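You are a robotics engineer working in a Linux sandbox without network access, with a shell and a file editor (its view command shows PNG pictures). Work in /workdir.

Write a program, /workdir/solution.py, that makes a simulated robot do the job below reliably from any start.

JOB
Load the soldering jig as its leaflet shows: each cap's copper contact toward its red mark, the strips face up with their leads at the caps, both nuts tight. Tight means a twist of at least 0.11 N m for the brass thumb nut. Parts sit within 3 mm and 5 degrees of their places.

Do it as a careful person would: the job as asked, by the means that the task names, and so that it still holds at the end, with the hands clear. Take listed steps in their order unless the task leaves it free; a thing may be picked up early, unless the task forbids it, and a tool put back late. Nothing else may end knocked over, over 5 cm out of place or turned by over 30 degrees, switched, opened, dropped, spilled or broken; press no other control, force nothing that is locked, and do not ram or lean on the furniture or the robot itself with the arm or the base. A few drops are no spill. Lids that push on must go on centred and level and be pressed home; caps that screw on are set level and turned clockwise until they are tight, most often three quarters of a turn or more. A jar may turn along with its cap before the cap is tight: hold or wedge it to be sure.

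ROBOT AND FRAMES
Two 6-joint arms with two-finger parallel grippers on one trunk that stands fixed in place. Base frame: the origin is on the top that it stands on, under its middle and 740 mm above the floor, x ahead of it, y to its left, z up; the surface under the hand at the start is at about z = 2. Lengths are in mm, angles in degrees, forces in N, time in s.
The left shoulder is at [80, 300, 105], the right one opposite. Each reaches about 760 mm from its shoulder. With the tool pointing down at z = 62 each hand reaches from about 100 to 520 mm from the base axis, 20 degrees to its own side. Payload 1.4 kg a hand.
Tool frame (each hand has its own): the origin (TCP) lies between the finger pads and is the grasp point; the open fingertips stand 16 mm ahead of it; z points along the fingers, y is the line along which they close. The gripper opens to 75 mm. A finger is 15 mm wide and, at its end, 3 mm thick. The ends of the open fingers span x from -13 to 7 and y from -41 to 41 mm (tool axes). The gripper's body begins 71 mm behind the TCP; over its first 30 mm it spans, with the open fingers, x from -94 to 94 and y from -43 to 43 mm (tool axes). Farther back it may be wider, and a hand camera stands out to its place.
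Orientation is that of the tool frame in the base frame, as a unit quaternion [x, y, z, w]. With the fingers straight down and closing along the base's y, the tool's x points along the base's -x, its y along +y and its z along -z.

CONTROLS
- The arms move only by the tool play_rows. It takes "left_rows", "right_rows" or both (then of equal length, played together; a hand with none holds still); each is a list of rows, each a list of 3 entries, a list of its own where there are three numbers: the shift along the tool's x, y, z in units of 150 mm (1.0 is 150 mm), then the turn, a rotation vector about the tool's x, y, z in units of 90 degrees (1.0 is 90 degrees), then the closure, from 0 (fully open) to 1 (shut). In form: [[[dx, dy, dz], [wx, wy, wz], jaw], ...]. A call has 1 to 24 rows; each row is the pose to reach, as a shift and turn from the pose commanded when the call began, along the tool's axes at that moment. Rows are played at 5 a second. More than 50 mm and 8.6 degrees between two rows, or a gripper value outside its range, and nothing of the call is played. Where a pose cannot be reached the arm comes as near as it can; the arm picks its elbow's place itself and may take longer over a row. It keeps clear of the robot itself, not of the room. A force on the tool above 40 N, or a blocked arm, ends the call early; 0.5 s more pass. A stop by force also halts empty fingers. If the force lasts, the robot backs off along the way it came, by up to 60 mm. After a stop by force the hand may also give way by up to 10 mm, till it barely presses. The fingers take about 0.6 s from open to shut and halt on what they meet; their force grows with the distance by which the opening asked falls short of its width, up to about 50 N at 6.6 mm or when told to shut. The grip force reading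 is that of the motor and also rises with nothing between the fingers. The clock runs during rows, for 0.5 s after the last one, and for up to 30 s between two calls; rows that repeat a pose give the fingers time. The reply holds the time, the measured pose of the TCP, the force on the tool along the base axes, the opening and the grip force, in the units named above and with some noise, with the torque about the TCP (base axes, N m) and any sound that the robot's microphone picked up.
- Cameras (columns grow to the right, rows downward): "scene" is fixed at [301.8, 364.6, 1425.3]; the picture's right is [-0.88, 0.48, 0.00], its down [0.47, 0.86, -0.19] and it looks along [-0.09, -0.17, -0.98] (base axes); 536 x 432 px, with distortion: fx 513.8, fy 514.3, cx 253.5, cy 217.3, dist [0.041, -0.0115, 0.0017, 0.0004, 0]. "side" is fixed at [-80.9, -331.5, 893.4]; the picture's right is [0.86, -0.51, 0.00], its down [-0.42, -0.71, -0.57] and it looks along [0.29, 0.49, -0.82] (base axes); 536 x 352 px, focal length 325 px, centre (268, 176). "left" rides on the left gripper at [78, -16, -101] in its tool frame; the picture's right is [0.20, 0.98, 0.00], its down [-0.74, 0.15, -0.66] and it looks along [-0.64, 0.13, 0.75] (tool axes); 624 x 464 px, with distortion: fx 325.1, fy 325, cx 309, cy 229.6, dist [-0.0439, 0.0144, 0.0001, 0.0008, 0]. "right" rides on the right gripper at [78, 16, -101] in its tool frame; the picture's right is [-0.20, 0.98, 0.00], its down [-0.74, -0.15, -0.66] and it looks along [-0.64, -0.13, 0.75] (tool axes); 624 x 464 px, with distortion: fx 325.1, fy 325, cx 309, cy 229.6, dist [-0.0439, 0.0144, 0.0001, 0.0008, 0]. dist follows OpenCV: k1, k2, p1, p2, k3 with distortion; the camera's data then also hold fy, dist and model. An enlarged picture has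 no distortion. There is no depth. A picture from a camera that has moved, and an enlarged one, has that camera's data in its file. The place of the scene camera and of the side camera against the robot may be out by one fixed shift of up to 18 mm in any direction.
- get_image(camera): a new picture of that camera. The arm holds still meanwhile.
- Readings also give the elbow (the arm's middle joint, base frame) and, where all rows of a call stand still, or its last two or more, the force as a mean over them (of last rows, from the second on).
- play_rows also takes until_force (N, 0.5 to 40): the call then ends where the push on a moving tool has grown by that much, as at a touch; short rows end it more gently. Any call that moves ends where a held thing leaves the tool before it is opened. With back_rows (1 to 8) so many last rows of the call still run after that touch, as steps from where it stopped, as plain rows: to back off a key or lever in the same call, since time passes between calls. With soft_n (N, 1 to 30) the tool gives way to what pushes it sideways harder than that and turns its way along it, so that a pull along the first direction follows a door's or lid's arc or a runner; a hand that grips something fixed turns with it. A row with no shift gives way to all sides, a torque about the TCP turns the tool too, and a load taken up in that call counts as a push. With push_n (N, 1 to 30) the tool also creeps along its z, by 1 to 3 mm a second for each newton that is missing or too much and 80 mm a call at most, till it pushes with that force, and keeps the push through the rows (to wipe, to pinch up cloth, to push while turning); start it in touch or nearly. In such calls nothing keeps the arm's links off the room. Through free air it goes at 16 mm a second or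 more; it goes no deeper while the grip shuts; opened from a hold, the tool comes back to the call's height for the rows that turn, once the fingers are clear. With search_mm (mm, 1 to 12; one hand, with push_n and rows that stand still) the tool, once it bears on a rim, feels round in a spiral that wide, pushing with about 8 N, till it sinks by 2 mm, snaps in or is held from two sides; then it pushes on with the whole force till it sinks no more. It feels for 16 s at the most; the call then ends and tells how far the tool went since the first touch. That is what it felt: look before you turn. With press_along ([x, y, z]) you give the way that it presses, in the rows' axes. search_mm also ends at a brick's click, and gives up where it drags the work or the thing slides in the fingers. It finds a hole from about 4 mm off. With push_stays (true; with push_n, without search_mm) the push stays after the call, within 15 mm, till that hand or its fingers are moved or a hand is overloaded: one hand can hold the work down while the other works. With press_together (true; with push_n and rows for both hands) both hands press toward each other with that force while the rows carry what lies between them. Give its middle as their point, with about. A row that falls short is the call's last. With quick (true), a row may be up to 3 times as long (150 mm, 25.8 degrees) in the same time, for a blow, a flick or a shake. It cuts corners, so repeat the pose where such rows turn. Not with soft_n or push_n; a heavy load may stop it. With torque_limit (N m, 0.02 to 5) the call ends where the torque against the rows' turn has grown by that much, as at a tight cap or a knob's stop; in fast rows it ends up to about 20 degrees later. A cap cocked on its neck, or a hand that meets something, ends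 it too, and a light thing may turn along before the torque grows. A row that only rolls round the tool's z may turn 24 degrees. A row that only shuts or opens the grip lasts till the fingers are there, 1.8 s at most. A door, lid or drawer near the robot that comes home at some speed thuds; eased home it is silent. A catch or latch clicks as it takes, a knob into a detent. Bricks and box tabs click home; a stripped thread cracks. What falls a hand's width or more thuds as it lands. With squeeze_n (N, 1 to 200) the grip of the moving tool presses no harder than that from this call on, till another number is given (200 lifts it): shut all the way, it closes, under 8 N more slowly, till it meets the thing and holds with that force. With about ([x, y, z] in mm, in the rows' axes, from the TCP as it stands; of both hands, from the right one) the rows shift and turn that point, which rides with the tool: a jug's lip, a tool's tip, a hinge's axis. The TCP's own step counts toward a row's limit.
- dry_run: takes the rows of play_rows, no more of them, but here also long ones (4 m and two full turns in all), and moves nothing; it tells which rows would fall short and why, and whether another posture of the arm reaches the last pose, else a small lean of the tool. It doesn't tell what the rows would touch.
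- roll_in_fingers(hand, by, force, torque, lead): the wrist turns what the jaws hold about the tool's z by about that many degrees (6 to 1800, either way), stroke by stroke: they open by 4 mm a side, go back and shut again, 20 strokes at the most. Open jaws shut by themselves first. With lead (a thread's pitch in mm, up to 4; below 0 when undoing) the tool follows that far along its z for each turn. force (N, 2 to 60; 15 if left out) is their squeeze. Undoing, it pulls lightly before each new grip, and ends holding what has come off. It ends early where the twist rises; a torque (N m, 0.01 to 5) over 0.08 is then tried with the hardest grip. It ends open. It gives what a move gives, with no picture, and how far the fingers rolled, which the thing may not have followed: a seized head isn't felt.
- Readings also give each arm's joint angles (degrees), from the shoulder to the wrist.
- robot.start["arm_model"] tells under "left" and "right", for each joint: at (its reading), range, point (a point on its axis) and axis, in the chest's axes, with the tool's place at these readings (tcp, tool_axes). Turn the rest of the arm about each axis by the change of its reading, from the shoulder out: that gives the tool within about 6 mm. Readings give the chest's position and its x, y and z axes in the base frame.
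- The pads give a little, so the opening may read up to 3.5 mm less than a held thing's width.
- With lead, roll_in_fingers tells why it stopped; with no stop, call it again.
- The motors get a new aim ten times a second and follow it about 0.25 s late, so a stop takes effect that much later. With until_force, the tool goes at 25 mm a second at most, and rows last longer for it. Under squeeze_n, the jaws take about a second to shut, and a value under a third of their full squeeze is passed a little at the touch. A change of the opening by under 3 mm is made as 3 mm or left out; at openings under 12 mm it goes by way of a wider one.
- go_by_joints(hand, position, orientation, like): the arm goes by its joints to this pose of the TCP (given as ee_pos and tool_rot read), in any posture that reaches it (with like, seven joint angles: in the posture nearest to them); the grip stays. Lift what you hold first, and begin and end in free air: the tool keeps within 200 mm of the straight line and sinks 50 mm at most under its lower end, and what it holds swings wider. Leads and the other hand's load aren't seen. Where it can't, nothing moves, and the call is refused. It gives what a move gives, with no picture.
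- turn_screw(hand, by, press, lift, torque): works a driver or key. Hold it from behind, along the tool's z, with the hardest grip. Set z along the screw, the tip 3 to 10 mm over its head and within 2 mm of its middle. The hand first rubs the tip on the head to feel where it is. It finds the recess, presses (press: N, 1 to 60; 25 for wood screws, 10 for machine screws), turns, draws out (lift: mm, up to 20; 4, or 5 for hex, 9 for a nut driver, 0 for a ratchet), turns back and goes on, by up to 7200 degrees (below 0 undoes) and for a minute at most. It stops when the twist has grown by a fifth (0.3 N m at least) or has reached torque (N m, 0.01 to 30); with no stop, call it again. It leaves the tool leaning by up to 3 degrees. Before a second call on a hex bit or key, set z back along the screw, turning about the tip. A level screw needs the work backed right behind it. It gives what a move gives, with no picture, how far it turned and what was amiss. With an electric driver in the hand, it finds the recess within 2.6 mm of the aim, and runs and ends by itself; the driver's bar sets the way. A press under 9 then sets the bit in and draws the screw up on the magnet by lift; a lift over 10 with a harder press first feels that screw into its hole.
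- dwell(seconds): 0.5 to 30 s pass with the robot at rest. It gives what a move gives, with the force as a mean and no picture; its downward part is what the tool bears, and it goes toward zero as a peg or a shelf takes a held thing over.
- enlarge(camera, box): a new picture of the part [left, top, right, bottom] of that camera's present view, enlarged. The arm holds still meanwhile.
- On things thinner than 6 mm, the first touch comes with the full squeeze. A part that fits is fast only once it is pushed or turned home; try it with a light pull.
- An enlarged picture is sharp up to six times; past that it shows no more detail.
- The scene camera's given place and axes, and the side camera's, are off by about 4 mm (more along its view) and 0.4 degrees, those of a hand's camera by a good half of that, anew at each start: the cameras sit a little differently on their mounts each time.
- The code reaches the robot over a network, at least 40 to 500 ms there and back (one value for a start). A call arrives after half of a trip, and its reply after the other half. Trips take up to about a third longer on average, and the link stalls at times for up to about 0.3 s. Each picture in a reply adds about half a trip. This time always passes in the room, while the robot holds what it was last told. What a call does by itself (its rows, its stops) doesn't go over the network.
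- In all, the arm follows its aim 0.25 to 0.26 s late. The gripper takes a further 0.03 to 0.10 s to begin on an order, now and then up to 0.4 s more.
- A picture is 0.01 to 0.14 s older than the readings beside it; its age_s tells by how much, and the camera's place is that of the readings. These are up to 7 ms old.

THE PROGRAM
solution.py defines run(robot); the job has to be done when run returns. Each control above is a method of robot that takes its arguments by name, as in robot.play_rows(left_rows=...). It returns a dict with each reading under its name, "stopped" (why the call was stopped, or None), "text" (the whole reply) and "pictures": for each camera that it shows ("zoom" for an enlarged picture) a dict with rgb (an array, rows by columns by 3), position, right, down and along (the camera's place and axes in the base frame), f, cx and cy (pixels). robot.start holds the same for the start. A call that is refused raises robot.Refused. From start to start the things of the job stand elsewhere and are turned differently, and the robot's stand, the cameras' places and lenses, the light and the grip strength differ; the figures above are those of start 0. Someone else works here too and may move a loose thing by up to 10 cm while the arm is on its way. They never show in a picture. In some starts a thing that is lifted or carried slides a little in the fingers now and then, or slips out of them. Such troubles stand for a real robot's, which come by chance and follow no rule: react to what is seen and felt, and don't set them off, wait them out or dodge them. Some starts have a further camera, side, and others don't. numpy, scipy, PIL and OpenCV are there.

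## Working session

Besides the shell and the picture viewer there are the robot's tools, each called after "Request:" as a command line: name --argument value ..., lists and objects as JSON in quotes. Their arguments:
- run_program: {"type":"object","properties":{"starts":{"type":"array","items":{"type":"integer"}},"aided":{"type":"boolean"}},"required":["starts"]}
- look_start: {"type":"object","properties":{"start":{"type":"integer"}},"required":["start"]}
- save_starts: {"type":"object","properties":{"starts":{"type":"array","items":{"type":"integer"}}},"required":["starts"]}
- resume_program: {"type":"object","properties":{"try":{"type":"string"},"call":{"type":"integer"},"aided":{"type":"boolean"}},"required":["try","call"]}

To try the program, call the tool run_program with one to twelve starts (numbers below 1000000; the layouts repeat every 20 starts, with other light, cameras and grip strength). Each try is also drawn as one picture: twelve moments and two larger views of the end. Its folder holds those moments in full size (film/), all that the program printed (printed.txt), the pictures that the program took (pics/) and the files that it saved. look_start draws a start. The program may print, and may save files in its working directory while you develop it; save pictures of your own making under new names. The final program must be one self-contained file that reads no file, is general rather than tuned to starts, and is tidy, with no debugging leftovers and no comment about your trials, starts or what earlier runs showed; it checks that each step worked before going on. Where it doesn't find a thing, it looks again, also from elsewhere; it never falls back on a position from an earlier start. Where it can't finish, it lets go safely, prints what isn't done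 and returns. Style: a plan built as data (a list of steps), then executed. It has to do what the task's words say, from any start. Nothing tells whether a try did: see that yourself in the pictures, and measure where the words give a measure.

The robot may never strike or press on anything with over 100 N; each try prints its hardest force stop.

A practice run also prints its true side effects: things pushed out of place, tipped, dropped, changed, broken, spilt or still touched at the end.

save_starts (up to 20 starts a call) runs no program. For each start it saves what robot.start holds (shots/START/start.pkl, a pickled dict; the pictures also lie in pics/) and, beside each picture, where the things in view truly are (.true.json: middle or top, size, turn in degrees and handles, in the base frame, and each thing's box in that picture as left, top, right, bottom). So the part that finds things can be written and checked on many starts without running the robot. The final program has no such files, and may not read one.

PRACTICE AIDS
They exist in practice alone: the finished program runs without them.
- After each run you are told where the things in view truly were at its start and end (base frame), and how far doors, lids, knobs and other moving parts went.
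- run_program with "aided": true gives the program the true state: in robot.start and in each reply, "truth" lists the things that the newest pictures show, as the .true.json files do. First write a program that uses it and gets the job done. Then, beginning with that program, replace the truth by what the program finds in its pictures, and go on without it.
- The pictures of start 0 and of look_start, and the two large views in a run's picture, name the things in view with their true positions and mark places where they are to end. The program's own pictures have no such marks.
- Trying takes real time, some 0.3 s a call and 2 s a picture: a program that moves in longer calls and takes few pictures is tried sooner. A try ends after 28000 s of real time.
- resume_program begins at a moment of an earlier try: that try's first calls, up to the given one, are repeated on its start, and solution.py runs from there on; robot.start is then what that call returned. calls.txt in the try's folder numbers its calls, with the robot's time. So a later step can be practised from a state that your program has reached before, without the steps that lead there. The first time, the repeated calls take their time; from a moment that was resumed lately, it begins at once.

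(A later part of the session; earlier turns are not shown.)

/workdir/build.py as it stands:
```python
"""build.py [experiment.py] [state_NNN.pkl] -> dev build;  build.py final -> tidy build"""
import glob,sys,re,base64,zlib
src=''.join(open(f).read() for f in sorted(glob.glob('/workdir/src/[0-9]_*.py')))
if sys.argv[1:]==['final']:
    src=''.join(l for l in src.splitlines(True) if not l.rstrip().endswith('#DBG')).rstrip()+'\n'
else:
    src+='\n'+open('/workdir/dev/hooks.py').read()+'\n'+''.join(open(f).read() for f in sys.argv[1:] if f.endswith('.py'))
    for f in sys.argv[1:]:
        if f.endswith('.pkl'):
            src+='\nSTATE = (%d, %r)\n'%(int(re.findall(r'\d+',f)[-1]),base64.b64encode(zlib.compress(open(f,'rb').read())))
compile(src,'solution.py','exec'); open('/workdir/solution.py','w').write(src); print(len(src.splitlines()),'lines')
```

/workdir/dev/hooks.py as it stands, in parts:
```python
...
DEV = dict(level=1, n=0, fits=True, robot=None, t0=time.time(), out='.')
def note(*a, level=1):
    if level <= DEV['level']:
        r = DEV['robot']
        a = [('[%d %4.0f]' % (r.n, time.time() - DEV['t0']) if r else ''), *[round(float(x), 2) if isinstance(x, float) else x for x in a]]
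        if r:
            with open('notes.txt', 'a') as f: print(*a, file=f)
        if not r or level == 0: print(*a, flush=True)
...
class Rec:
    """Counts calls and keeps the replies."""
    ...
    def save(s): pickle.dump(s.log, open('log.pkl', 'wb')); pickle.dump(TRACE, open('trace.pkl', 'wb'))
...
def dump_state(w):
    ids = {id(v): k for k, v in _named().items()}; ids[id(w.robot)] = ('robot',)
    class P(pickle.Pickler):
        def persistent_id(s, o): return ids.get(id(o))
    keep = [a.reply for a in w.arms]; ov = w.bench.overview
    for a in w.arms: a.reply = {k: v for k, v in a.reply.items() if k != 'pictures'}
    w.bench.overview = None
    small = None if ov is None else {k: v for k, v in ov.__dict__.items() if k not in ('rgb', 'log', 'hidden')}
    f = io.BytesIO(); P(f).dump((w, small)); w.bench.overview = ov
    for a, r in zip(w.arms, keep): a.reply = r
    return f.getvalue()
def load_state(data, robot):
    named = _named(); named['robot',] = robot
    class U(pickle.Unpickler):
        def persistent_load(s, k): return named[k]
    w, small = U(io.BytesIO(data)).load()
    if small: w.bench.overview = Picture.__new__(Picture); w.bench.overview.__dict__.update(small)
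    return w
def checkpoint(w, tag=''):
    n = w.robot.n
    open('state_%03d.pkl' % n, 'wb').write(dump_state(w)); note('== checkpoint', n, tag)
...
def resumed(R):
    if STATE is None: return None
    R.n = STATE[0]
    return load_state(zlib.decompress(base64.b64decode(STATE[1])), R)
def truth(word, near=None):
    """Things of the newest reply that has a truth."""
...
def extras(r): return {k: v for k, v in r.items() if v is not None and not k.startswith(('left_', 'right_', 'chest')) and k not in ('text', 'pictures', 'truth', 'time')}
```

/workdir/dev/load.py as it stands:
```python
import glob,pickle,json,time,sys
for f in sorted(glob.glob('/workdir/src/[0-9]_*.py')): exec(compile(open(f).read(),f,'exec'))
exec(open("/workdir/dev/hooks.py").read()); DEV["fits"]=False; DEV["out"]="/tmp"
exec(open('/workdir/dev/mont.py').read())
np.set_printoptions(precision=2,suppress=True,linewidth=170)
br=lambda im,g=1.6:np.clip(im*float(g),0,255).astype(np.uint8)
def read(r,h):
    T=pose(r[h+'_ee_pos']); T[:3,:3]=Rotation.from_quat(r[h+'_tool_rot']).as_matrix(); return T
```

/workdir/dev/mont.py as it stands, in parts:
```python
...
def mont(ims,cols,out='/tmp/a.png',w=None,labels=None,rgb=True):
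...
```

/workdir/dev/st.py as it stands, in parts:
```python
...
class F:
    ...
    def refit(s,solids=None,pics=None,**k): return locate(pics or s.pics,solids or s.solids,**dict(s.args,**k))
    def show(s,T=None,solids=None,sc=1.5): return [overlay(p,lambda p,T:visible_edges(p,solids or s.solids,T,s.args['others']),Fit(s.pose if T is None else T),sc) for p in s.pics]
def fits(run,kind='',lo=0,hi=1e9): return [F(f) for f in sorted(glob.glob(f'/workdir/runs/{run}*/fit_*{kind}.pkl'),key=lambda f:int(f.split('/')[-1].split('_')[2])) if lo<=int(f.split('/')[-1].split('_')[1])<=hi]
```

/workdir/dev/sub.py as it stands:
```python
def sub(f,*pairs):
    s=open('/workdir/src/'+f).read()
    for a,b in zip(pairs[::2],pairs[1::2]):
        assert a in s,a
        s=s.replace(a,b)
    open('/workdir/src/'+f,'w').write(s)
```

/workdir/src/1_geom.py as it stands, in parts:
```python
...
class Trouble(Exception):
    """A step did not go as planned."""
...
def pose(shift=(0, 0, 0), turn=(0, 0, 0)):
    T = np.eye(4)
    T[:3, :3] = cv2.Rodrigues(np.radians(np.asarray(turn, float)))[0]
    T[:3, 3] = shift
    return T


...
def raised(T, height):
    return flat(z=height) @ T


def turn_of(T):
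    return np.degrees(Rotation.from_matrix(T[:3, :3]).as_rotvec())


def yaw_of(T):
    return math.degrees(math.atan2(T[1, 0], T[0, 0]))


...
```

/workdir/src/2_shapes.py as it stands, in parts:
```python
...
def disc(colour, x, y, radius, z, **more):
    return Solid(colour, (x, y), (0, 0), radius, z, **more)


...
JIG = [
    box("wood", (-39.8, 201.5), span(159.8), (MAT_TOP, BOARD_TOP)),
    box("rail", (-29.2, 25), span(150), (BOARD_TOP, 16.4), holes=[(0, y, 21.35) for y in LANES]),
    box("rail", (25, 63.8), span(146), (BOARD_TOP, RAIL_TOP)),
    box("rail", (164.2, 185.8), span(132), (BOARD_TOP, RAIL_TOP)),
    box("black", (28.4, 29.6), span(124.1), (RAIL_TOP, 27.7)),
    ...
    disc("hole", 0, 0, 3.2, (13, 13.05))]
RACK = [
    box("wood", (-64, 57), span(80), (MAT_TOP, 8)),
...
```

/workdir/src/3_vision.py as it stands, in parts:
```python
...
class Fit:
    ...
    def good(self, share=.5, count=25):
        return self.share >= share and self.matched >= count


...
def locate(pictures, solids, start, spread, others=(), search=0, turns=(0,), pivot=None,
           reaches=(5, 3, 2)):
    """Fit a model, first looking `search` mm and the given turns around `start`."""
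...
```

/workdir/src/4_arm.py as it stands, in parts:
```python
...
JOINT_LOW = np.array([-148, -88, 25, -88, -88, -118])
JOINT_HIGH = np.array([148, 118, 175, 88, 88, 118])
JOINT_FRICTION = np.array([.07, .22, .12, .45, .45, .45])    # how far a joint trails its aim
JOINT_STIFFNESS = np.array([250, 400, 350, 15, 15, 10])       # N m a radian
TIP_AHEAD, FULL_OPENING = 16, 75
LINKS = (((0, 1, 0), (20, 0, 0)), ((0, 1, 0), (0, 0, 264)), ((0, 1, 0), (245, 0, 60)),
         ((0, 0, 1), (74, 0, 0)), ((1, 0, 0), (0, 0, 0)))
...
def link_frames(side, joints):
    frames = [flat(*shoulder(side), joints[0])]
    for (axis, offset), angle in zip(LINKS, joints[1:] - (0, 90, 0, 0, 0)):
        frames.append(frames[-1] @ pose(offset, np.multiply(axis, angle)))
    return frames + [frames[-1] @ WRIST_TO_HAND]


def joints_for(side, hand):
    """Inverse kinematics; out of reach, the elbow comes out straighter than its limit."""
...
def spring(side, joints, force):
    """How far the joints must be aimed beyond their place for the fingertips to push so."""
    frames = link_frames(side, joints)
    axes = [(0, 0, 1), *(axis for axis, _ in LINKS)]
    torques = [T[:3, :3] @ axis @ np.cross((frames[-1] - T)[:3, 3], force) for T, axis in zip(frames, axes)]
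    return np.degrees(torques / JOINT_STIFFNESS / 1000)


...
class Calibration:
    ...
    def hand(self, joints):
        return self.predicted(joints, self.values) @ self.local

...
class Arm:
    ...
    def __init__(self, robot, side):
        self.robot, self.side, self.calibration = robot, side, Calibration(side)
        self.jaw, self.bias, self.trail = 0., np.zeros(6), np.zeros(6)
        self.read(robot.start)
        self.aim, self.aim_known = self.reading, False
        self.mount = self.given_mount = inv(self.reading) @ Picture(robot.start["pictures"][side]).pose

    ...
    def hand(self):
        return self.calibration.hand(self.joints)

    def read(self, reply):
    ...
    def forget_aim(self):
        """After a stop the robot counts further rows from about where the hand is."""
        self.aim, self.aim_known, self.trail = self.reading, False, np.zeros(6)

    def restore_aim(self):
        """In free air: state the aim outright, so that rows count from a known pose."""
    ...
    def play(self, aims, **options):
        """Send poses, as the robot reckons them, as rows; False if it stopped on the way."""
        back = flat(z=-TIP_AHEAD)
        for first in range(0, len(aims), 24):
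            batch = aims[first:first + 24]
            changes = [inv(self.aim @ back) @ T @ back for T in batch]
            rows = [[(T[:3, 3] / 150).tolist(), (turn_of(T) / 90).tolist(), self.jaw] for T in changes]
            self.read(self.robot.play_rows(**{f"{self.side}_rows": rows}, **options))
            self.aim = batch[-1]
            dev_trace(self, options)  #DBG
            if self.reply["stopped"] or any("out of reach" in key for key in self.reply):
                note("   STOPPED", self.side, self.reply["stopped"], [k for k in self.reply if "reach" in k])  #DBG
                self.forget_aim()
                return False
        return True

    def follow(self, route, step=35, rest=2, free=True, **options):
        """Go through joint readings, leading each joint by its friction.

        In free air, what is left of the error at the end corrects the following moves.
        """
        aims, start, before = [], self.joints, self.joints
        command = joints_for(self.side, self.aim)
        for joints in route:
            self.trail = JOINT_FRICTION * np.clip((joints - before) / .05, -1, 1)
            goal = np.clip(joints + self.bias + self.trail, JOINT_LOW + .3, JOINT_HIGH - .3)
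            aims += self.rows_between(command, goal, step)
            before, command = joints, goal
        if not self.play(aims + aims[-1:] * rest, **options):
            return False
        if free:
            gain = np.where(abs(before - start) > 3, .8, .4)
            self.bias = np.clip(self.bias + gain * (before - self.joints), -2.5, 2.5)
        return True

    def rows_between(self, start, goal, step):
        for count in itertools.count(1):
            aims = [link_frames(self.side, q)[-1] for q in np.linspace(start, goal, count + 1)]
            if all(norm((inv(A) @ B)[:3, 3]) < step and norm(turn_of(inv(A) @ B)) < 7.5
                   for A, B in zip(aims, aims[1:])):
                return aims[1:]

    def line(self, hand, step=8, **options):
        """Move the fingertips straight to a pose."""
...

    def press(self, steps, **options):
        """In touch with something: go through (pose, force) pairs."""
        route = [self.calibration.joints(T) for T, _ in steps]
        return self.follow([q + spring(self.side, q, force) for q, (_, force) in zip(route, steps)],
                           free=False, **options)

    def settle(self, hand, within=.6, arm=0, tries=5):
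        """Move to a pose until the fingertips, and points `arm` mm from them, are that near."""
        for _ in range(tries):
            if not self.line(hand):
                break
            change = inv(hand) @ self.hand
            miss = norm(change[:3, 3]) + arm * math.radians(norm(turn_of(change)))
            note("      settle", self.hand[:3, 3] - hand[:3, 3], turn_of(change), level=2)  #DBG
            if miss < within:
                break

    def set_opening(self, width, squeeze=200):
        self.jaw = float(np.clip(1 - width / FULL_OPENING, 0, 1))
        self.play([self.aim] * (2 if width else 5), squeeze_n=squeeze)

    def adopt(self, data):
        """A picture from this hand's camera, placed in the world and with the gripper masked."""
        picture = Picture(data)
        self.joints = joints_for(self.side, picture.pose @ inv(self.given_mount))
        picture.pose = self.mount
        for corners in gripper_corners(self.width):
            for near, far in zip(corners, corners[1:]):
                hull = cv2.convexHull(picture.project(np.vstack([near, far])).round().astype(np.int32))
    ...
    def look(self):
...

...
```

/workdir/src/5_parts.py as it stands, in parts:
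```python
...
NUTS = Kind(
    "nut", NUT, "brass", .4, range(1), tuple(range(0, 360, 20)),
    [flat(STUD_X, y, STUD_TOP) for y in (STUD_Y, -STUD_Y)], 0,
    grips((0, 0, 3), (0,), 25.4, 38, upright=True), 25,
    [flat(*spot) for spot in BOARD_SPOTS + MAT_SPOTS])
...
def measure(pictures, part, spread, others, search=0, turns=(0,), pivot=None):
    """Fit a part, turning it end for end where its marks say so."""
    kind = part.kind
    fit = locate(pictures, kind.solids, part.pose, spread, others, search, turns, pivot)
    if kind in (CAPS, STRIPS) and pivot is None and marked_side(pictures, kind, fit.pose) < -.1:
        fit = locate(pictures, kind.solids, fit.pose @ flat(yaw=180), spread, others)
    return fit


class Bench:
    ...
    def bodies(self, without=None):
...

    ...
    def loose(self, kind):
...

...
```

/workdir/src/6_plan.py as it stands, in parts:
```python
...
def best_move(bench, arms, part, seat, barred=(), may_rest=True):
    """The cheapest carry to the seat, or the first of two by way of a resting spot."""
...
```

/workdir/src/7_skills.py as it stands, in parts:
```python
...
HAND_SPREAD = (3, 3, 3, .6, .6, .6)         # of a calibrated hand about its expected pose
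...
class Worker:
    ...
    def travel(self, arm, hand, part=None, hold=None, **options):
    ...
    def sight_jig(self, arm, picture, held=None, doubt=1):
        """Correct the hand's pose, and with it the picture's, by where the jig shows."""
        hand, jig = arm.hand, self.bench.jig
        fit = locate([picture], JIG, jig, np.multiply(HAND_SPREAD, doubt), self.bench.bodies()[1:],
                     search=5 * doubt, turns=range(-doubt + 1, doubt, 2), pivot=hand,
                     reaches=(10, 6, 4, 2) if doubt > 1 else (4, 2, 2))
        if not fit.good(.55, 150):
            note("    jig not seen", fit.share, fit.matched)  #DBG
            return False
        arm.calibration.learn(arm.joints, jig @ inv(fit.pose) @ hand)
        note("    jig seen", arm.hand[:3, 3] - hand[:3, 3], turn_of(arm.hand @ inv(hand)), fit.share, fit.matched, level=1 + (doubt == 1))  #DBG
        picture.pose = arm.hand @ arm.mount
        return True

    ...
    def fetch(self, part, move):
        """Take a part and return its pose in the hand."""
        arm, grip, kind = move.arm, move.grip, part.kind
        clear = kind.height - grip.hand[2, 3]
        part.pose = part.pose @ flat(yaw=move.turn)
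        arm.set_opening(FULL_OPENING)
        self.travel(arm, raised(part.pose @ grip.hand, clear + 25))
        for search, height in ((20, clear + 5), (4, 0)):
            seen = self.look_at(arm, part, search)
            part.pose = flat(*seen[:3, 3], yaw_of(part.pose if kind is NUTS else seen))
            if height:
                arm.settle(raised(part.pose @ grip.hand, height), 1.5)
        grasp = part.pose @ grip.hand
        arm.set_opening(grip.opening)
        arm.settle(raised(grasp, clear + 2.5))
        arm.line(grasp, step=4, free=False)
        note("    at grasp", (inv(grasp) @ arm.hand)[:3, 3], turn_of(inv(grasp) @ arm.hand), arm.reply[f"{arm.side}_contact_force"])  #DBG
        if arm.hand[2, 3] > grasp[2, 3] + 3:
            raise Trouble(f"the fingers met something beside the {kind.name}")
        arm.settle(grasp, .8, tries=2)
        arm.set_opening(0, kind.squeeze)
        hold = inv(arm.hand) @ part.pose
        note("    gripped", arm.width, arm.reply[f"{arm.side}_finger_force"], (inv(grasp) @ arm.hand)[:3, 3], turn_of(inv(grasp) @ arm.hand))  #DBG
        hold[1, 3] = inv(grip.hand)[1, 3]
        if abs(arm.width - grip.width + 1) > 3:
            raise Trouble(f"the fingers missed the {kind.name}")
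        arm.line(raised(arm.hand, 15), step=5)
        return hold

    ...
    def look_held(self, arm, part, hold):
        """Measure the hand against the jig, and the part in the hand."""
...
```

View /tmp/a.png

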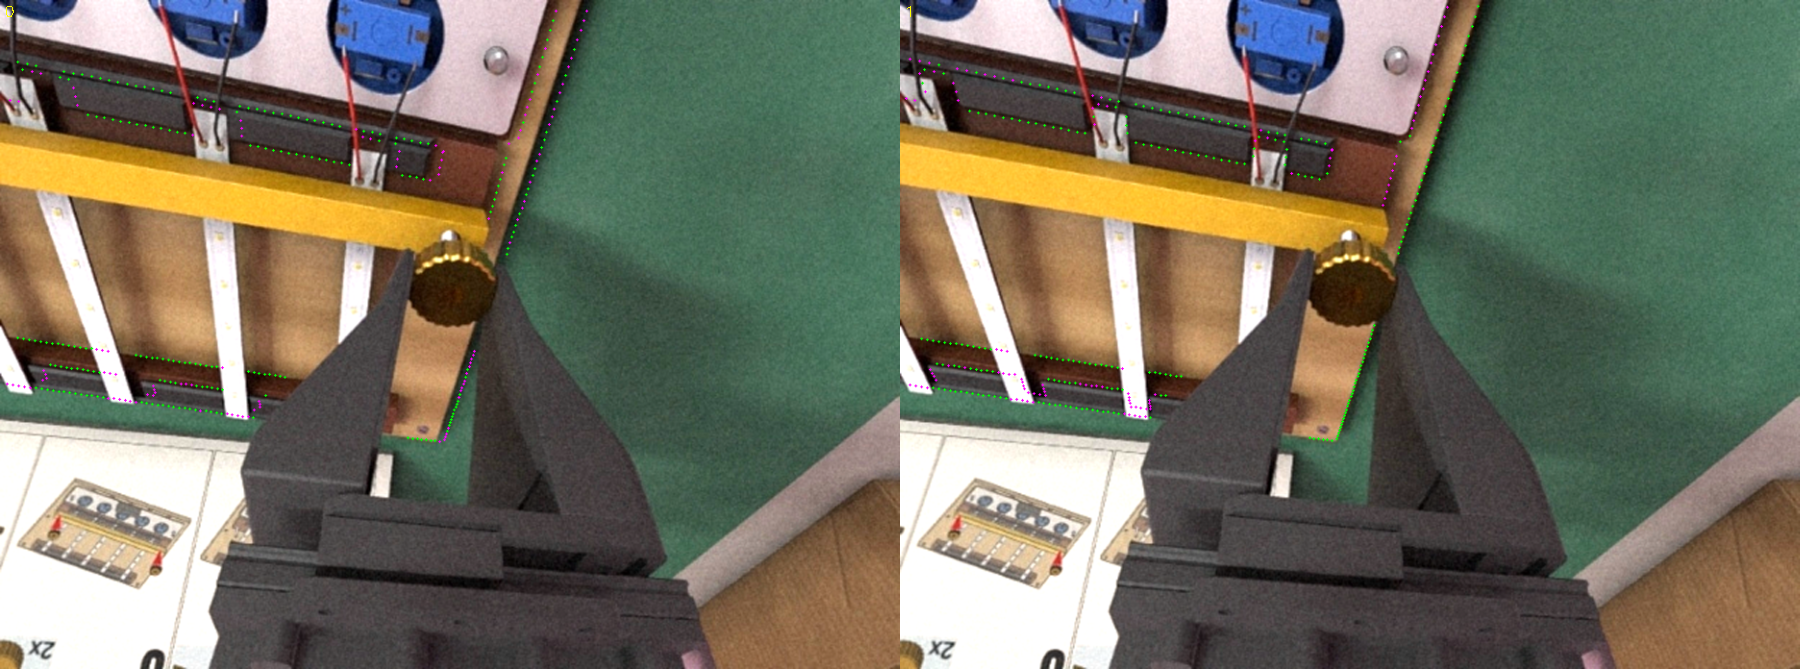

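```bash
cd /workdir; cat > /tmp/e.py <<'EOF'
exec(open('dev/sub.py').read())
s=open('src/4_arm.py').read()
a=s.index('    def follow(self'); b=s.index('    def rows_between')
s=s[:a]+'''    def follow(self, route, step=35, rest=2, shake=False, **options):
        """Go through joint readings, leading each joint by its friction.

        A shake at the end, which dies away, leaves each joint free of its friction.
        """
        aims, command = [], joints_for(self.side, self.aim)
        for joints in route:
            self.trail = np.clip(self.trail + 5 * (joints - self.target), -JOINT_FRICTION, JOINT_FRICTION)
            goal = np.clip(joints + self.bias + self.trail, JOINT_LOW + .3, JOINT_HIGH - .3)
            aims += self.rows_between(command, goal, step)
            self.target, command = joints, goal
        if shake:
            self.trail = np.zeros(6)
            aims += [link_frames(self.side, self.target + self.bias + swing)[-1] for swing in SHAKE]
        return self.play(aims + aims[-1:] * rest, **options)

'''+s[b:]
a=s.index('    def press(self'); b=s.index('    def set_opening')
s=s[:a]+'''    def press(self, steps, **options):
        """In touch with something: go through (pose, force) pairs."""
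        route = [self.calibration.joints(T) for T, _ in steps]
        return self.follow([q + spring(self.side, q, force) for q, (_, force) in zip(route, steps)], **options)

    def settle(self, hand, within=1., reach=0, tries=3):
        """Move to a pose until the fingertips, and points `reach` mm from them, are that near."""
        for _ in range(tries):
            if not self.line(hand, rest=1, shake=True):
                raise Trouble(f"the {self.side} arm was stopped")
            self.bias = np.clip(self.bias + .3 * (self.target - self.joints), -1, 1)
            change = inv(hand) @ self.hand
            note("      settle", self.hand[:3, 3] - hand[:3, 3], turn_of(change), level=2)  #DBG
            if norm(change[:3, 3]) + reach * math.radians(norm(turn_of(change))) < within:
                break

    def touch_down(self, depth):
        """Lower the hand until it bears on something; the height of first touch, or None."""
        start, idle = self.calibration.hand(self.target), self.force[2]
        for drop in np.arange(1.2, depth + 1, 1.2):
            self.follow([self.calibration.joints(raised(start, -drop))], rest=3)
            push = self.force[2] - idle
            note("      down", drop, self.hand[2, 3] - start[2, 3] + drop, self.force, level=2)  #DBG
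            if push > 5:
                return self.hand[2, 3] + FLEX * push
        return None

'''+s[b:]
open('src/4_arm.py','w').write(s)
sub('4_arm.py',"TIP_AHEAD, FULL_OPENING = 16, 75\n","""SHAKE = np.outer((3, -3, 2.4, -2.4, 1.8, -1.8, 1.2, -1.2, .6, 0), JOINT_FRICTION * (1, 1, -1, -1, 1, 1))
FLEX = .08      # mm a newton that the fingertips give upward without the readings showing it
TIP_AHEAD, FULL_OPENING = 16, 75
""","""        self.aim, self.aim_known = self.reading, False
        self.mount""","""        self.forget_aim()
        self.mount""","self.jaw, self.bias, self.trail = 0., np.zeros(6), np.zeros(6)","self.jaw, self.bias = 0., np.zeros(6)",
"self.aim, self.aim_known, self.trail = self.reading, False, np.zeros(6)","self.aim, self.aim_known = self.reading, False\n        self.target, self.trail = self.joints, np.zeros(6)")
s=open('src/7_skills.py').read().replace(', free=False','')
open('src/7_skills.py','w').write(s)
sub('7_skills.py','''        fit = locate([picture], JIG, jig, np.multiply(HAND_SPREAD, doubt), self.bench.bodies()[1:],
                     search=5 * doubt, turns=range(-doubt + 1, doubt, 2), pivot=hand,
                     reaches=(10, 6, 4, 2) if doubt > 1 else (4, 2, 2))
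        if not fit.good(.55, 150):''','''        fit = locate([picture], JIG, jig, np.multiply(HAND_SPREAD, doubt), self.bench.bodies()[1:],
                     search=5 * doubt if doubt > 1 else 0, turns=range(-doubt + 1, doubt, 2), pivot=hand,
                     reaches=(10, 6, 4, 2))
        if not fit.good(.55 if doubt > 1 else .45, 150):''',
'''arm.settle(raised(part.pose @ grip.hand, height), 1.5)''','''arm.line(raised(part.pose @ grip.hand, height))''',
'''        arm.settle(raised(grasp, clear + 2.5))
''','''        arm.settle(raised(grasp, clear + 3.5), 1.5)
''','''        arm.settle(grasp, .8, tries=2)
''','')
sub('2_shapes.py','RACK = [','''HELD_NUT = [disc("hole", 0, 0, 12.7, (0, 13))]      # its top mirrors the gripper
RACK = [''')
EOF
python3 /tmp/e.py
python3 - <<'EOF'
import re
s=open('/workdir/dev/hooks.py').read()
s=s.replace("    if small: w.bench.overview","    for a in w.arms:\n        if not hasattr(a, 'target'): a.target = a.joints; a.bias = np.zeros(6)\n    if small: w.bench.overview")
open('/workdir/dev/hooks.py','w').write(s)
EOF
cat > /tmp/v.py <<'EOF'
exec(open('dev/st.py').read())
fs=fits('019','NUT')[2:]
ims=[]
for f in fs:
    a=f.args
    r=f.refit(HELD_NUT); print(f.n,(inv(a['pivot'])@r.pose)[:3,3],(inv(a['pivot'])@a['start'])[:3,3],r.share,r.matched)
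    ims+=f.show(r.pose,HELD_NUT)
mont([i[200:560,250:650] for i in ims],4,w=400)
EOF
OPENBLAS_NUM_THREADS=1 python3 /tmp/v.py
```

```text
677 [-3.23  0.44  2.87] [ 0.05 -0.    5.26] 0.4057971014492754 28
681 [-3.14  0.27  5.01] [-1.67  0.18  3.98] 0.5846153846153846 38
689 [-2.96  0.13  4.53] [-1.56  0.27  3.4 ] 0.47692307692307695 31
693 [-2.15  0.28  3.78] [-1.63  0.31  3.02] 0.5454545454545454 36
```

View /tmp/a.png

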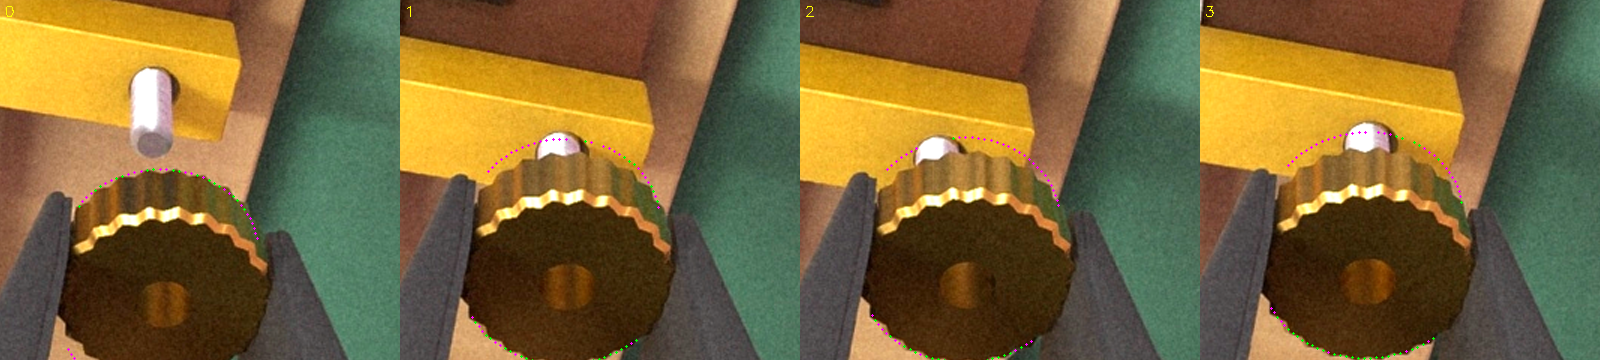

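```bash
cd /workdir; cat > /tmp/v.py <<'EOF'
exec(open('dev/st.py').read())
fs=fits('019','NUT')[2:]
H0=inv(fs[0].args['pivot'])@fs[0].args['start']
for lo in (2,3,4,5):
  for rad in (12.4,12.8):
    M=[disc("hole", 0, 0, rad, (lo, 13))]
    out=[]
    for f in fs:
        a=f.args
        r=f.refit(M,start=a['pivot']@H0,spread=(4,.4,1,.5,.5,.5)); out.append((*(inv(a['pivot'])@r.pose)[:3,3],r.share))
    print(lo,rad,np.array(out).ravel())
M=[disc("hole", 0, 0, 12.6, (4, 13))]
ims=[f.show(f.refit(M,start=f.args['pivot']@H0,spread=(4,.4,1,.5,.5,.5)).pose,M)[0] for f in fs]
mont([i[240:600,250:650] for i in ims],4,w=400)
EOF
OPENBLAS_NUM_THREADS=1 python3 /tmp/v.py
```

```text
2 12.4 [-2.86  0.45  4.74  0.79 -3.04  0.53  4.62  0.84 -3.31  0.41  4.77  0.82 -2.97  0.35  4.27  0.79]
2 12.8 [-3.46  0.61  5.66  0.47 -2.66  0.18  4.77  0.62 -3.13  0.19  4.91  0.51 -3.44  0.36  5.15  0.57]
3 12.4 [-2.26  0.34  4.35  0.82 -2.26  0.34  4.08  0.84 -2.45  0.28  3.98  0.84 -2.58  0.36  4.11  0.81]
3 12.8 [-2.87  0.53  5.15  0.72 -3.07  0.51  5.14  0.83 -3.5   0.43  5.45  0.83 -3.32  0.42  5.16  0.8 ]
4 12.4 [-1.58  0.28  3.78  0.63 -1.6   0.21  3.41  0.72 -2.2   0.24  4.46  0.49 -1.66  0.24  3.24  0.62]
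4 12.8 [-2.3   0.4   4.79  0.91 -2.54  0.34  4.81  0.88 -2.57  0.24  4.58  0.84 -2.68  0.37  4.58  0.91]
5 12.4 [-1.44  0.27  4.66  0.47 -2.71  0.41  4.71  0.42 -1.83  0.14  4.8   0.58 -1.81  0.21  4.75  0.47]
5 12.8 [-1.44  0.27  3.9   0.86 -1.74  0.19  3.96  0.87 -1.75  0.12  3.71  0.83 -1.88  0.26  3.88  0.77]
```

View /tmp/a.png

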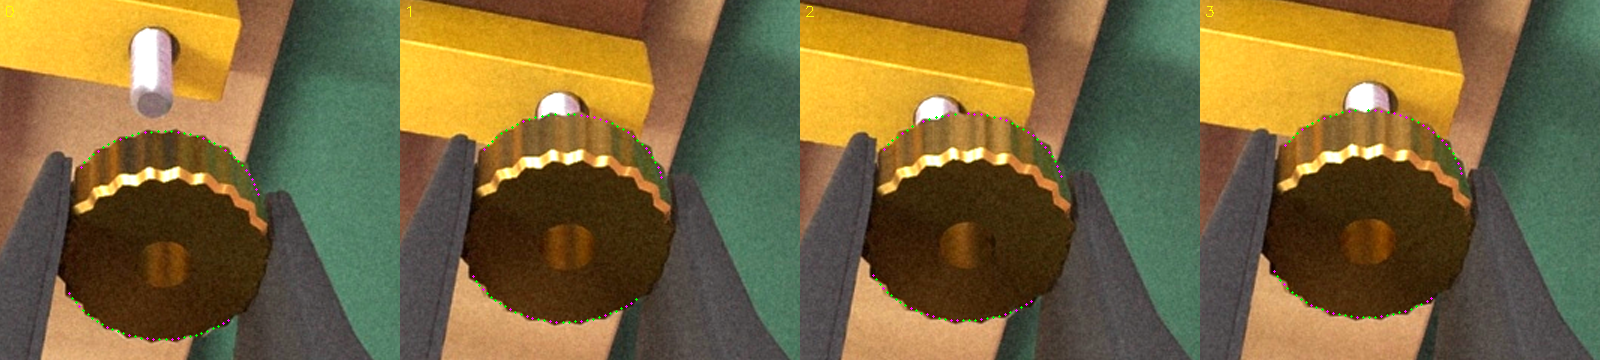

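```bash
cd /workdir; cat > /tmp/e.py <<'EOF'
exec(open('dev/sub.py').read())
sub('2_shapes.py','HELD_NUT = [disc("hole", 0, 0, 12.7, (0, 13))]','HELD_NUT = [disc("hole", 0, 0, 12.8, (4, 12.6))]')
sub('5_parts.py','''    kind = part.kind
    fit = locate(pictures, kind.solids, part.pose, spread, others, search, turns, pivot)''','''    kind = part.kind
    solids = HELD_NUT if kind is NUTS and pivot is not None else kind.solids
    fit = locate(pictures, solids, part.pose, spread, others, search, turns, pivot)''')
EOF
python3 /tmp/e.py
cat > dev/x5.py <<'EOF'
def run(robot):
    R = Rec(robot, False); DEV['level'] = 2
    try:
        w = resumed(R); b = w.bench
        DEV['aided'] = np.array([13, 6, 0]); k = NUTS
        for i in range(1):
            m, p = min(((best_move(b, w.arms, p, i, may_rest=False), p) for p in b.loose(k)), key=lambda x: x[0].cost)
            note('move', k.name, i, m.arm.side, m.cost, p.pose[:3, 3], yaw_of(m.goal), m.final)
            hold = w.fetch(p, m); arm = m.arm; goal = m.goal
            def tell(tag):
                T = inv(goal) @ arm.hand @ hold
                note(tag, T[:3, 3], turn_of(T), arm.force, truth('nut', goal[:3, 3] - DEV['aided']))
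            w.travel(arm, raised(goal, 16) @ inv(hold), p, hold)
            hold = w.look_held(arm, p, hold); note(hold[:3, 3])
            arm.settle(raised(goal, 6) @ inv(hold)); hold = w.look_held(arm, p, hold); tell('hover'); note(hold[:3, 3])
            arm.settle(raised(goal, 5) @ inv(hold), .6); tell('above')
            z = arm.touch_down(10); tell('down'); note('touch', z - arm.hand[2, 3])
            hold = w.look_held(arm, p, hold); tell('seen')
            w.hold, w.move = hold, m
            checkpoint(w, 'on stud')
            for by in (180, 360, 720):
                r = R.roll_in_fingers(hand=arm.side, by=by, force=20, torque=.25, lead=1.)
                arm.read(r); arm.forget_aim()
                arm.look(); T = inv(m.goal) @ arm.hand
                note('rolled', T[:3, 3], turn_of(T @ inv(m.grip.hand)), arm.force, arm.width, truth('nut', m.goal[:3, 3] - DEV['aided']), extras(r), r['time'])
    except Exception: note(traceback.format_exc(), level=0)
    finally: R.save()
EOF
python3 build.py dev/x5.py runs/017_start0/state_656.pkl
```

```text
1483 lines
```

Request:
resume_program --try "017_start0" --call 656 --aided true

```text
start 0: the program ran to its end; ended at 826 s after 30 calls; force stops 0; side effects: jig nut1 is still touched; picture: runs/023_start0/film.png
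truly, at the start (base frame, mm): blue switch cap middle [200.0, 445.0, 8.0], turned -156.0 degrees; short led strip middle [259.0, -114.0, 27.0], turned 180.0 degrees; blue switch cap middle [201.0, 519.0, 8.0], turned 29.0 degrees; short led strip middle [259.0, -145.0, 27.0], turned 180.0 degrees; blue switch cap middle [279.0, 451.0, 8.0], turned 150.0 degrees; short led strip middle [259.0, -176.0, 27.0], turned 180.0 degrees; blue switch cap middle [296.0, 547.0, 8.0], turned 127.0 degrees; short led strip middle [259.0, -207.0, 27.0], turned 180.0 degrees; blue switch cap middle [503.0, 451.0, 8.0], turned 47.0 degrees; short led strip middle [259.0, -238.0, 27.0], turned 180.0 degrees; keeper plate middle [350.0, 346.0, 13.0], turned -3.0 degrees; pressure bar middle [158.0, -35.0, 9.0], turned -88.0 degrees; brass thumb nut middle [367.0, -42.0, 9.0], turned -167.0 degrees; brass thumb nut middle [430.0, -183.0, 9.0], turned 161.0 degrees; scrap tray middle [265.0, -420.0, 16.0], turned -87.0 degrees; jig leaflet middle [546.0, 74.0, 135.0], turned -86.0 degrees
truly, at the end (base frame, mm): blue switch cap middle [205.0, 88.0, 20.0], turned -180.0 degrees; short led strip middle [301.0, 245.0, 29.0], turned -179.0 degrees; blue switch cap middle [205.0, 36.0, 20.0], turned 180.0 degrees; short led strip middle [299.0, 192.0, 29.0], turned 180.0 degrees; blue switch cap middle [204.0, 140.0, 22.0], turned 179.0 degrees; short led strip middle [299.0, 136.0, 31.0], turned 180.0 degrees; blue switch cap middle [205.0, 192.0, 20.0], turned 180.0 degrees; short led strip middle [296.0, 36.0, 28.0], turned 180.0 degrees; blue switch cap middle [205.0, 244.0, 20.0], turned 180.0 degrees; short led strip middle [302.0, 88.0, 29.0], turned 179.0 degrees; keeper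 plate middle [199.0, 140.0, 30.0], turned -90.0 degrees; pressure bar middle [259.0, 140.0, 37.0], turned -90.0 degrees; brass thumb nut middle [259.0, 275.0, 57.0], turned -48.0 degrees; brass thumb nut middle [430.0, -183.0, 9.0], turned 161.0 degrees; reflector middle [275.0, -580.0, 144.0], turned -90.0 degrees; lens bezel middle [275.0, -580.0, 142.0], turned -90.0 degrees
[686   44] Traceback (most recent call last):
  File "solution.py", line 1471, in run
    z = arm.touch_down(10); tell('down'); note('touch', z - arm.hand[2, 3])
                                                        ~~^~~~~~~~~~~~~~~~
TypeError: unsupported operand type(s) for -: 'NoneType' and 'float'
```

```bash
cd /workdir; cat runs/023_start0/notes.txt | cut -c1-400
```

```text
[656    1] move nut 0 left 0.82 [381.1  -35.39   1.96] 0.04 True
[657    2]     route 22.94 None 45
[659    5]     looked nut [-1.28 -1.14 -0.22] [ 0.01 -0.04 -8.91] 1.0 46
[662    7]     looked nut [-0.38 -0.7  -0.01] [ 0.01 -0.05 -0.01] 0.84 96
[664    9]       settle [ 0.74 -1.05  0.61] [-0.37 -0.18  0.22]
[665   10]     at grasp [-0.87 -0.09  0.47] [-0.18 -0.05  0.12] [0.1, 0.0, 1.3]
[666   11]     gripped 24.5 23.8 [0.03 0.   1.54] [-0.14  0.1   0.12]
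[667   13]     route 18.71 None 45
[669   18]     jig seen [-0.35 -0.37  0.02] [-0.1  -0.05 -0.02] 0.76 248
[670   19]     held [-1.07  0.06  0.59] [ 0.07  0.98 -0.  ] 0.85 56
[670   19] [-1.07  0.06  2.05]
[671   22]       settle [-0.73  0.66 -1.44] [-0.09  0.32 -0.1 ]
[672   24]       settle [-0.46  0.15 -0.33] [ 0.03 -0.02  0.13]
[673   25]     jig seen [-0.01  0.34  0.29] [-0.02 -0.03  0.17] 0.72 247
[674   25]     held [0.04 0.09 0.03] [-0.02  0.75 -0.01] 0.93 62
[674   25] hover [-0.53  0.86  5.97] [-0.05  0.77  0.04] [ 0.3 -0.1  0.3] [([259.0, 276.0, 69.0], -47.0, 1, [62.0, 76.0])]
[674   25] [-1.01  0.15  2.1 ]
[675   28]       settle [-0.01  0.75 -0.29] [-0.09  0.24 -0.16]
[676   31]       settle [-0.49 -0.26  0.27] [-0.1   0.13  0.19]
[677   33]       settle [-0.49  0.21 -0.33] [-0.09  0.13  0.19]
[677   33] above [-0.5   0.21  4.67] [ 0.1   0.13 -0.18] [-1.4  0.6 -1.7] [([258.0, 275.0, 67.0], -48.0, 2, [60.0, 74.0])]
[678   34]       down 1.2 -0.5 [ 0.01 -0.11  0.75]
[679   35]       down 2.4 -0.2 [-0.08  0.49  0.99]
[680   36]       down 3.6 -0.59 [ 0.14 -0.29  0.85]
[681   38]       down 4.8 -0.16 [-0.44 -0.16  1.36]
[682   39]       down 6.0 -0.03 [-0.43 -0.14  0.97]
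[683   40]       down 7.2 -0.06 [-0.13 -0.09  1.06]
[684   41]       down 8.4 0.34 [-0.3  -0.28  1.28]
[685   42]       down 9.6 -0.05 [-0.47 -0.5   1.04]
[686   44]       down 10.8 0.25 [-0.2  -0.19  0.95]
[686   44] down [ 0.86  0.57 -5.55] [-0.03 -0.1   0.04] [-0.2  -0.19  0.95] [([259.0, 275.0, 57.0], -48.0, 2, [50.0, 65.0])]
[686   44] Traceback (most recent call last):
  File "solution.py", line 1471, in run
    z = arm.touch_down(10); tell('down'); note('touch', z - arm.hand[2, 3])
                                                        ~~^~~~~~~~~~~~~~~~
TypeError: unsupported operand type(s) for -: 'NoneType' and 'float'
```

```bash
cd /workdir; sed -i 's/z = arm.touch_down(10)/arm.line(raised(goal, -4) @ inv(hold), step=2); z = arm.touch_down(14)/' dev/x5.py
python3 build.py dev/x5.py runs/017_start0/state_656.pkl
```

```text
1483 lines
```

Request:
resume_program --try "017_start0" --call 656 --aided true

```text
start 0: the program ran to its end; ended at 926 s after 35 calls; force stops 0; side effects: none; picture: runs/024_start0/film.png
truly, at the start (base frame, mm): blue switch cap middle [200.0, 445.0, 8.0], turned -156.0 degrees; short led strip middle [259.0, -114.0, 27.0], turned 180.0 degrees; blue switch cap middle [201.0, 519.0, 8.0], turned 29.0 degrees; short led strip middle [259.0, -145.0, 27.0], turned 180.0 degrees; blue switch cap middle [279.0, 451.0, 8.0], turned 150.0 degrees; short led strip middle [259.0, -176.0, 27.0], turned 180.0 degrees; blue switch cap middle [296.0, 547.0, 8.0], turned 127.0 degrees; short led strip middle [259.0, -207.0, 27.0], turned 180.0 degrees; blue switch cap middle [503.0, 451.0, 8.0], turned 47.0 degrees; short led strip middle [259.0, -238.0, 27.0], turned 180.0 degrees; keeper plate middle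 [350.0, 346.0, 13.0], turned -3.0 degrees; pressure bar middle [158.0, -35.0, 9.0], turned -88.0 degrees; brass thumb nut middle [367.0, -42.0, 9.0], turned -167.0 degrees; brass thumb nut middle [430.0, -183.0, 9.0], turned 161.0 degrees; scrap tray middle [265.0, -420.0, 16.0], turned -87.0 degrees; jig leaflet middle [546.0, 74.0, 135.0], turned -86.0 degrees
truly, at the end (base frame, mm): blue switch cap middle [205.0, 88.0, 20.0], turned -180.0 degrees; short led strip middle [301.0, 245.0, 29.0], turned -179.0 degrees; blue switch cap middle [205.0, 36.0, 20.0], turned 180.0 degrees; short led strip middle [299.0, 192.0, 29.0], turned 180.0 degrees; blue switch cap middle [204.0, 140.0, 22.0], turned 179.0 degrees; short led strip middle [299.0, 136.0, 31.0], turned 180.0 degrees; blue switch cap middle [205.0, 192.0, 20.0], turned 180.0 degrees; short led strip middle [296.0, 36.0, 28.0], turned 180.0 degrees; blue switch cap middle [205.0, 244.0, 20.0], turned 180.0 degrees; short led strip middle [302.0, 88.0, 29.0], turned 179.0 degrees; keeper plate middle [199.0, 140.0, 30.0], turned -90.0 degrees; pressure bar middle [259.0, 140.0, 37.0], turned -90.0 degrees; brass thumb nut middle [259.0, 275.0, 49.0], turned 159.0 degrees; brass thumb nut middle [430.0, -183.0, 9.0], turned 161.0 degrees; reflector middle [275.0, -580.0, 144.0], turned -90.0 degrees; lens bezel middle [275.0, -580.0, 142.0], turned -90.0 degrees
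```

```bash
cd /workdir; tail -n +14 runs/024_start0/notes.txt | cut -c1-600
```

```text
[673   23]     jig seen [0.11 1.06 0.58] [-0.   -0.01  0.35] 0.77 251
[674   24]     held [-0.27 -0.07  0.3 ] [-0.12 -0.48  0.02] 0.9 60
[674   24] hover [1.06 1.3  5.96] [ 0.29 -0.32  0.  ] [-1.5  0.4 -0.7] [([260.0, 276.0, 69.0], -46.0, 0, [63.0, 76.0])]
[674   24] [-1.92  0.1   2.21]
[675   26]       settle [0.39 0.46 0.26] [-0.    0.07 -0.13]
[676   29]       settle [0.09 0.01 0.56] [-0.    0.06  0.1 ]
[676   29] above [0.08 0.01 5.55] [ 0.01  0.07 -0.1 ] [ 1.4  0.7 -0.7] [([259.0, 275.0, 69.0], -46.0, 0, [62.0, 76.0])]
[678   32]       down 1.2 0.71 [0.1  0.74 1.26]
[679   33]       down 2.4 0.51 [-0.49  0.79  1.3 ]
[680   34]       down 3.6 0.72 [-0.34  0.4   1.21]
[681   36]       down 4.8 -0.11 [-0.4   0.35  1.03]
[682   37]       down 6.0 -0.18 [-0.34  0.32  1.01]
[683   38]       down 7.2 0.72 [ 2.13 -0.05  7.44]
[683   38] down [  0.35   0.43 -10.48] [ 0.12  0.18 -0.1 ] [ 2.13 -0.05  7.44] [([259.0, 275.0, 53.0], -46.0, 0, [46.0, 59.0])]
[683   38] touch 0.53
[684   39]     jig seen [-0.16 -0.48  0.29] [-0.06  0.   -0.16] 0.73 245
[685   39]     held [ 0.5   0.   -0.17] [-0.12  0.26  0.  ] 0.85 58
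[685   39] seen [  0.01   0.44 -10.23] [ 0.27  0.48 -0.32] [ 2.13 -0.05  7.44] [([259.0, 275.0, 53.0], -46.0, 0, [46.0, 59.0])]
[685   39] == checkpoint 685 on stud
[687   54] rolled [-2.42  0.9  -8.51] [ 0.37 -1.17  3.92] [-2.68 -0.05 -1.84] 38.7 [([259.0, 275.0, 52.0], 140.0, 0, [46.0, 59.0])] {'fingers rolled': 180.0, 'strokes': 3} 839.0
[689   80] rolled [-4.04  0.15 -4.78] [ 0.74 -1.08 10.32] [-1.97  0.06 -1.55] 38.7 [([259.0, 275.0, 51.0], 146.0, 0, [45.0, 58.0])] {'fingers rolled': 360.0, 'strokes': 4} 870.4
[691  121] rolled [-3.13 -1.09 -1.16] [ 0.56 -1.27 23.86] [ 0.59  0.08 -1.53] 38.5 [([259.0, 275.0, 49.0], 159.0, 0, [43.0, 56.0])] {'fingers rolled': 720.0, 'strokes': 6} 925.8
```

```bash
cd /workdir; cat > dev/x7.py <<'EOF'
def run(robot):
    R = Rec(robot, False); DEV['level'] = 2
    try:
        w = resumed(R); b = w.bench; m = w.move; arm = m.arm; goal = m.goal
        DEV['aided'] = np.array([13, 6, 0]); z = -10
        for i, by in enumerate((720, 720, 720, 360, 90)):
            r = R.roll_in_fingers(hand=arm.side, by=by, force=20, torque=.25, lead=1.)
            arm.read(r); arm.forget_aim(); arm.jaw = 1 - arm.width / 75
            arm.look(); T = inv(m.goal) @ arm.hand
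            note('rolled', T[:3, 3], turn_of(T @ inv(m.grip.hand)), arm.force, arm.width, truth('nut', m.goal[:3, 3] - DEV['aided']), extras(r), r['time'], r['left_wrist_torque'])
            z -= r['fingers rolled'] / 360
            arm.restore_aim(); arm.settle(raised(goal, max(z, -14)) @ m.grip.hand, 1.5)
            checkpoint(w)
        note(r['text'])
    except Exception: note(traceback.format_exc(), level=0)
    finally: R.save()
EOF
python3 build.py dev/x7.py runs/024_start0/state_685.pkl; sed -n '/^CONTROLS/,$p' /dev/null; cat runs/024_start0/calls.txt | tail -12 | cut -c1-150
```

```text
1472 lines
680 816.4 s play_rows
681 817.8 s play_rows
682 819.1 s play_rows
683 820.5 s play_rows
684 820.6 s get_image
685 820.8 s enlarge
686 839.0 s roll_in_fingers
687 839.1 s get_image
688 870.4 s roll_in_fingers
689 870.4 s get_image
690 925.8 s roll_in_fingers
691 925.9 s get_image
```

Request:
resume_program --try "024_start0" --call 685 --aided true

```text
start 0: the program ran to its end; ended at 1068 s after 21 calls; force stops 0; side effects: none; picture: runs/025_start0/film.png
truly, at the start (base frame, mm): blue switch cap middle [200.0, 445.0, 8.0], turned -156.0 degrees; short led strip middle [259.0, -114.0, 27.0], turned 180.0 degrees; blue switch cap middle [201.0, 519.0, 8.0], turned 29.0 degrees; short led strip middle [259.0, -145.0, 27.0], turned 180.0 degrees; blue switch cap middle [279.0, 451.0, 8.0], turned 150.0 degrees; short led strip middle [259.0, -176.0, 27.0], turned 180.0 degrees; blue switch cap middle [296.0, 547.0, 8.0], turned 127.0 degrees; short led strip middle [259.0, -207.0, 27.0], turned 180.0 degrees; blue switch cap middle [503.0, 451.0, 8.0], turned 47.0 degrees; short led strip middle [259.0, -238.0, 27.0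], turned 180.0 degrees; keeper plate middle [350.0, 346.0, 13.0], turned -3.0 degrees; pressure bar middle [158.0, -35.0, 9.0], turned -88.0 degrees; brass thumb nut middle [367.0, -42.0, 9.0], turned -167.0 degrees; brass thumb nut middle [430.0, -183.0, 9.0], turned 161.0 degrees; scrap tray middle [265.0, -420.0, 16.0], turned -87.0 degrees; jig leaflet middle [546.0, 74.0, 135.0], turned -86.0 degrees
truly, at the end (base frame, mm): blue switch cap middle [205.0, 88.0, 20.0], turned -180.0 degrees; short led strip middle [298.0, 243.0, 29.0], turned 179.0 degrees; blue switch cap middle [205.0, 36.0, 20.0], turned 180.0 degrees; short led strip middle [299.0, 192.0, 29.0], turned 180.0 degrees; blue switch cap middle [204.0, 140.0, 22.0], turned 179.0 degrees; short led strip middle [299.0, 136.0, 31.0], turned 180.0 degrees; blue switch cap middle [205.0, 192.0, 20.0], turned 180.0 degrees; short led strip middle [296.0, 36.0, 28.0], turned 180.0 degrees; blue switch cap middle [205.0, 244.0, 20.0], turned 180.0 degrees; short led strip middle [302.0, 88.0, 29.0], turned 179.0 degrees; keeper plate middle [199.0, 140.0, 30.0], turned -90.0 degrees; pressure bar middle [258.0, 140.0, 39.0], turned -90.0 degrees; brass thumb nut middle [259.0, 275.0, 46.0], turned 136.0 degrees; brass thumb nut middle [430.0, -183.0, 9.0], turned 161.0 degrees; reflector middle [275.0, -580.0, 144.0], turned -90.0 degrees; lens bezel middle [275.0, -580.0, 142.0], turned -90.0 degrees
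```

```bash
cd /workdir; cat runs/025_start0/notes.txt | cut -c1-600
```

```text
[687   72] rolled [-3.98  0.1  -7.66] [ 0.38 -1.3  11.61] [-1.62 -0.32 -2.4 ] 38.8 [([259.0, 275.0, 51.0], -33.0, 0, [44.0, 57.0])] {'fingers rolled': 720.0, 'strokes': 6} 875.3 [0.03, -0.05, 0.04]
[689   74]       settle [ 0.47 -0.42  0.88] [ 0.    0.1  -0.39]
[689   74] == checkpoint 689 
[691  112] rolled [-3.06 -0.68 -5.48] [-0.05 -0.18 14.92] [-2.06 -0.1  -1.89] 39.7 [([259.0, 275.0, 49.0], -29.0, 0, [42.0, 55.0])] {'fingers rolled': 720.0, 'strokes': 6} 934.5 [0.01, -0.04, 0.07]
[693  114]       settle [-0.64 -0.75  0.38] [ 0.    0.1  -0.04]
[693  114] == checkpoint 693 
[695  154] rolled [-3.24 -1.08 -9.46] [-0.26 -0.27 15.31] [-1.74  0.39 -1.52] 39.0 [([259.0, 275.0, 47.0], -18.0, 0, [40.0, 53.0])] {'fingers rolled': 720.0, 'strokes': 6} 994.6 [0.02, -0.06, 0.03]
[697  156]       settle [ 0.29 -0.53  0.26] [ 0.13 -0.01 -0.04]
[697  156] == checkpoint 697 
[699  195] rolled [ -2.27   0.68 -10.27] [ -0.09  -0.48 -21.22] [-0.01 -0.06  0.05] 58.2 [([259.0, 275.0, 46.0], 144.0, 0, [40.0, 53.0])] {'stopped': 'the twist at the wrist rose to the torque asked for', 'fingers rolled': 200.0, 'strokes': 5} 1045.3 [0.0, 0.03, -0.02]
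[701  197]       settle [ 0.78 -0.04 -0.05] [-0.1  -0.01  0.19]
[701  197] == checkpoint 701 
[703  207] rolled [ -0.48   7.46 -12.52] [  0.26  -0.1  -89.41] [ 1.61 -0.42  0.46] 38.9 [([259.0, 275.0, 46.0], 136.0, 0, [40.0, 53.0])] {'fingers rolled': 90.0, 'strokes': 2} 1060.0 [-0.03, 0.01, -0.03]
[706  210]       settle [-0.63 -1.04  0.48] [-0.01  0.1  -0.27]
[706  210] == checkpoint 706 
[706  210] time: 1060.0
left_ee_pos: [261.0, 273.7, 60.2]
left_tool_rot: [0.713, 0.701, 0.018, 0.022]
left_contact_force: [1.8, 0.1, 1.0]
left_mean force: [1.61, -0.42, 0.46]
left_wrist_torque: [-0.03, 0.01, -0.03]
left_gripper_width: 38.9
left_finger_force: 0.0
left_joint angles: [20.0, -14.5, 0.0, 132.1, 59.2, 90.8, -71.0]
left_elbow: [17.0, 316.3, 361.0]
right_ee_pos: [-2.9, -496.9, 144.7]
right_tool_rot: [0.79, 0.613, 0.002, -0.018]
right_contact_force: [0.5, 0.1, 0.2]
right_mean force: [0.03, -0.03, 0.09]
right_wrist_torque: [0.02, -0.02, 0.0]
right_gripper_width: 75.0
right_finger_force: 0.1
right_joint angles: [-106.2, -3.4, 0.0, 103.7, 81.0, 91.5, -1.7]
right_elbow: [59.3, -304.1, 369.0]
chest position: [0.1, -0.0, 105.1]
chest axes: [[1.0, 0.0, 0.0], [0.0, 1.0, 0.0], [0.0, 0.0, 1.0]]
fingers rolled: 90.0
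strokes: 2
```

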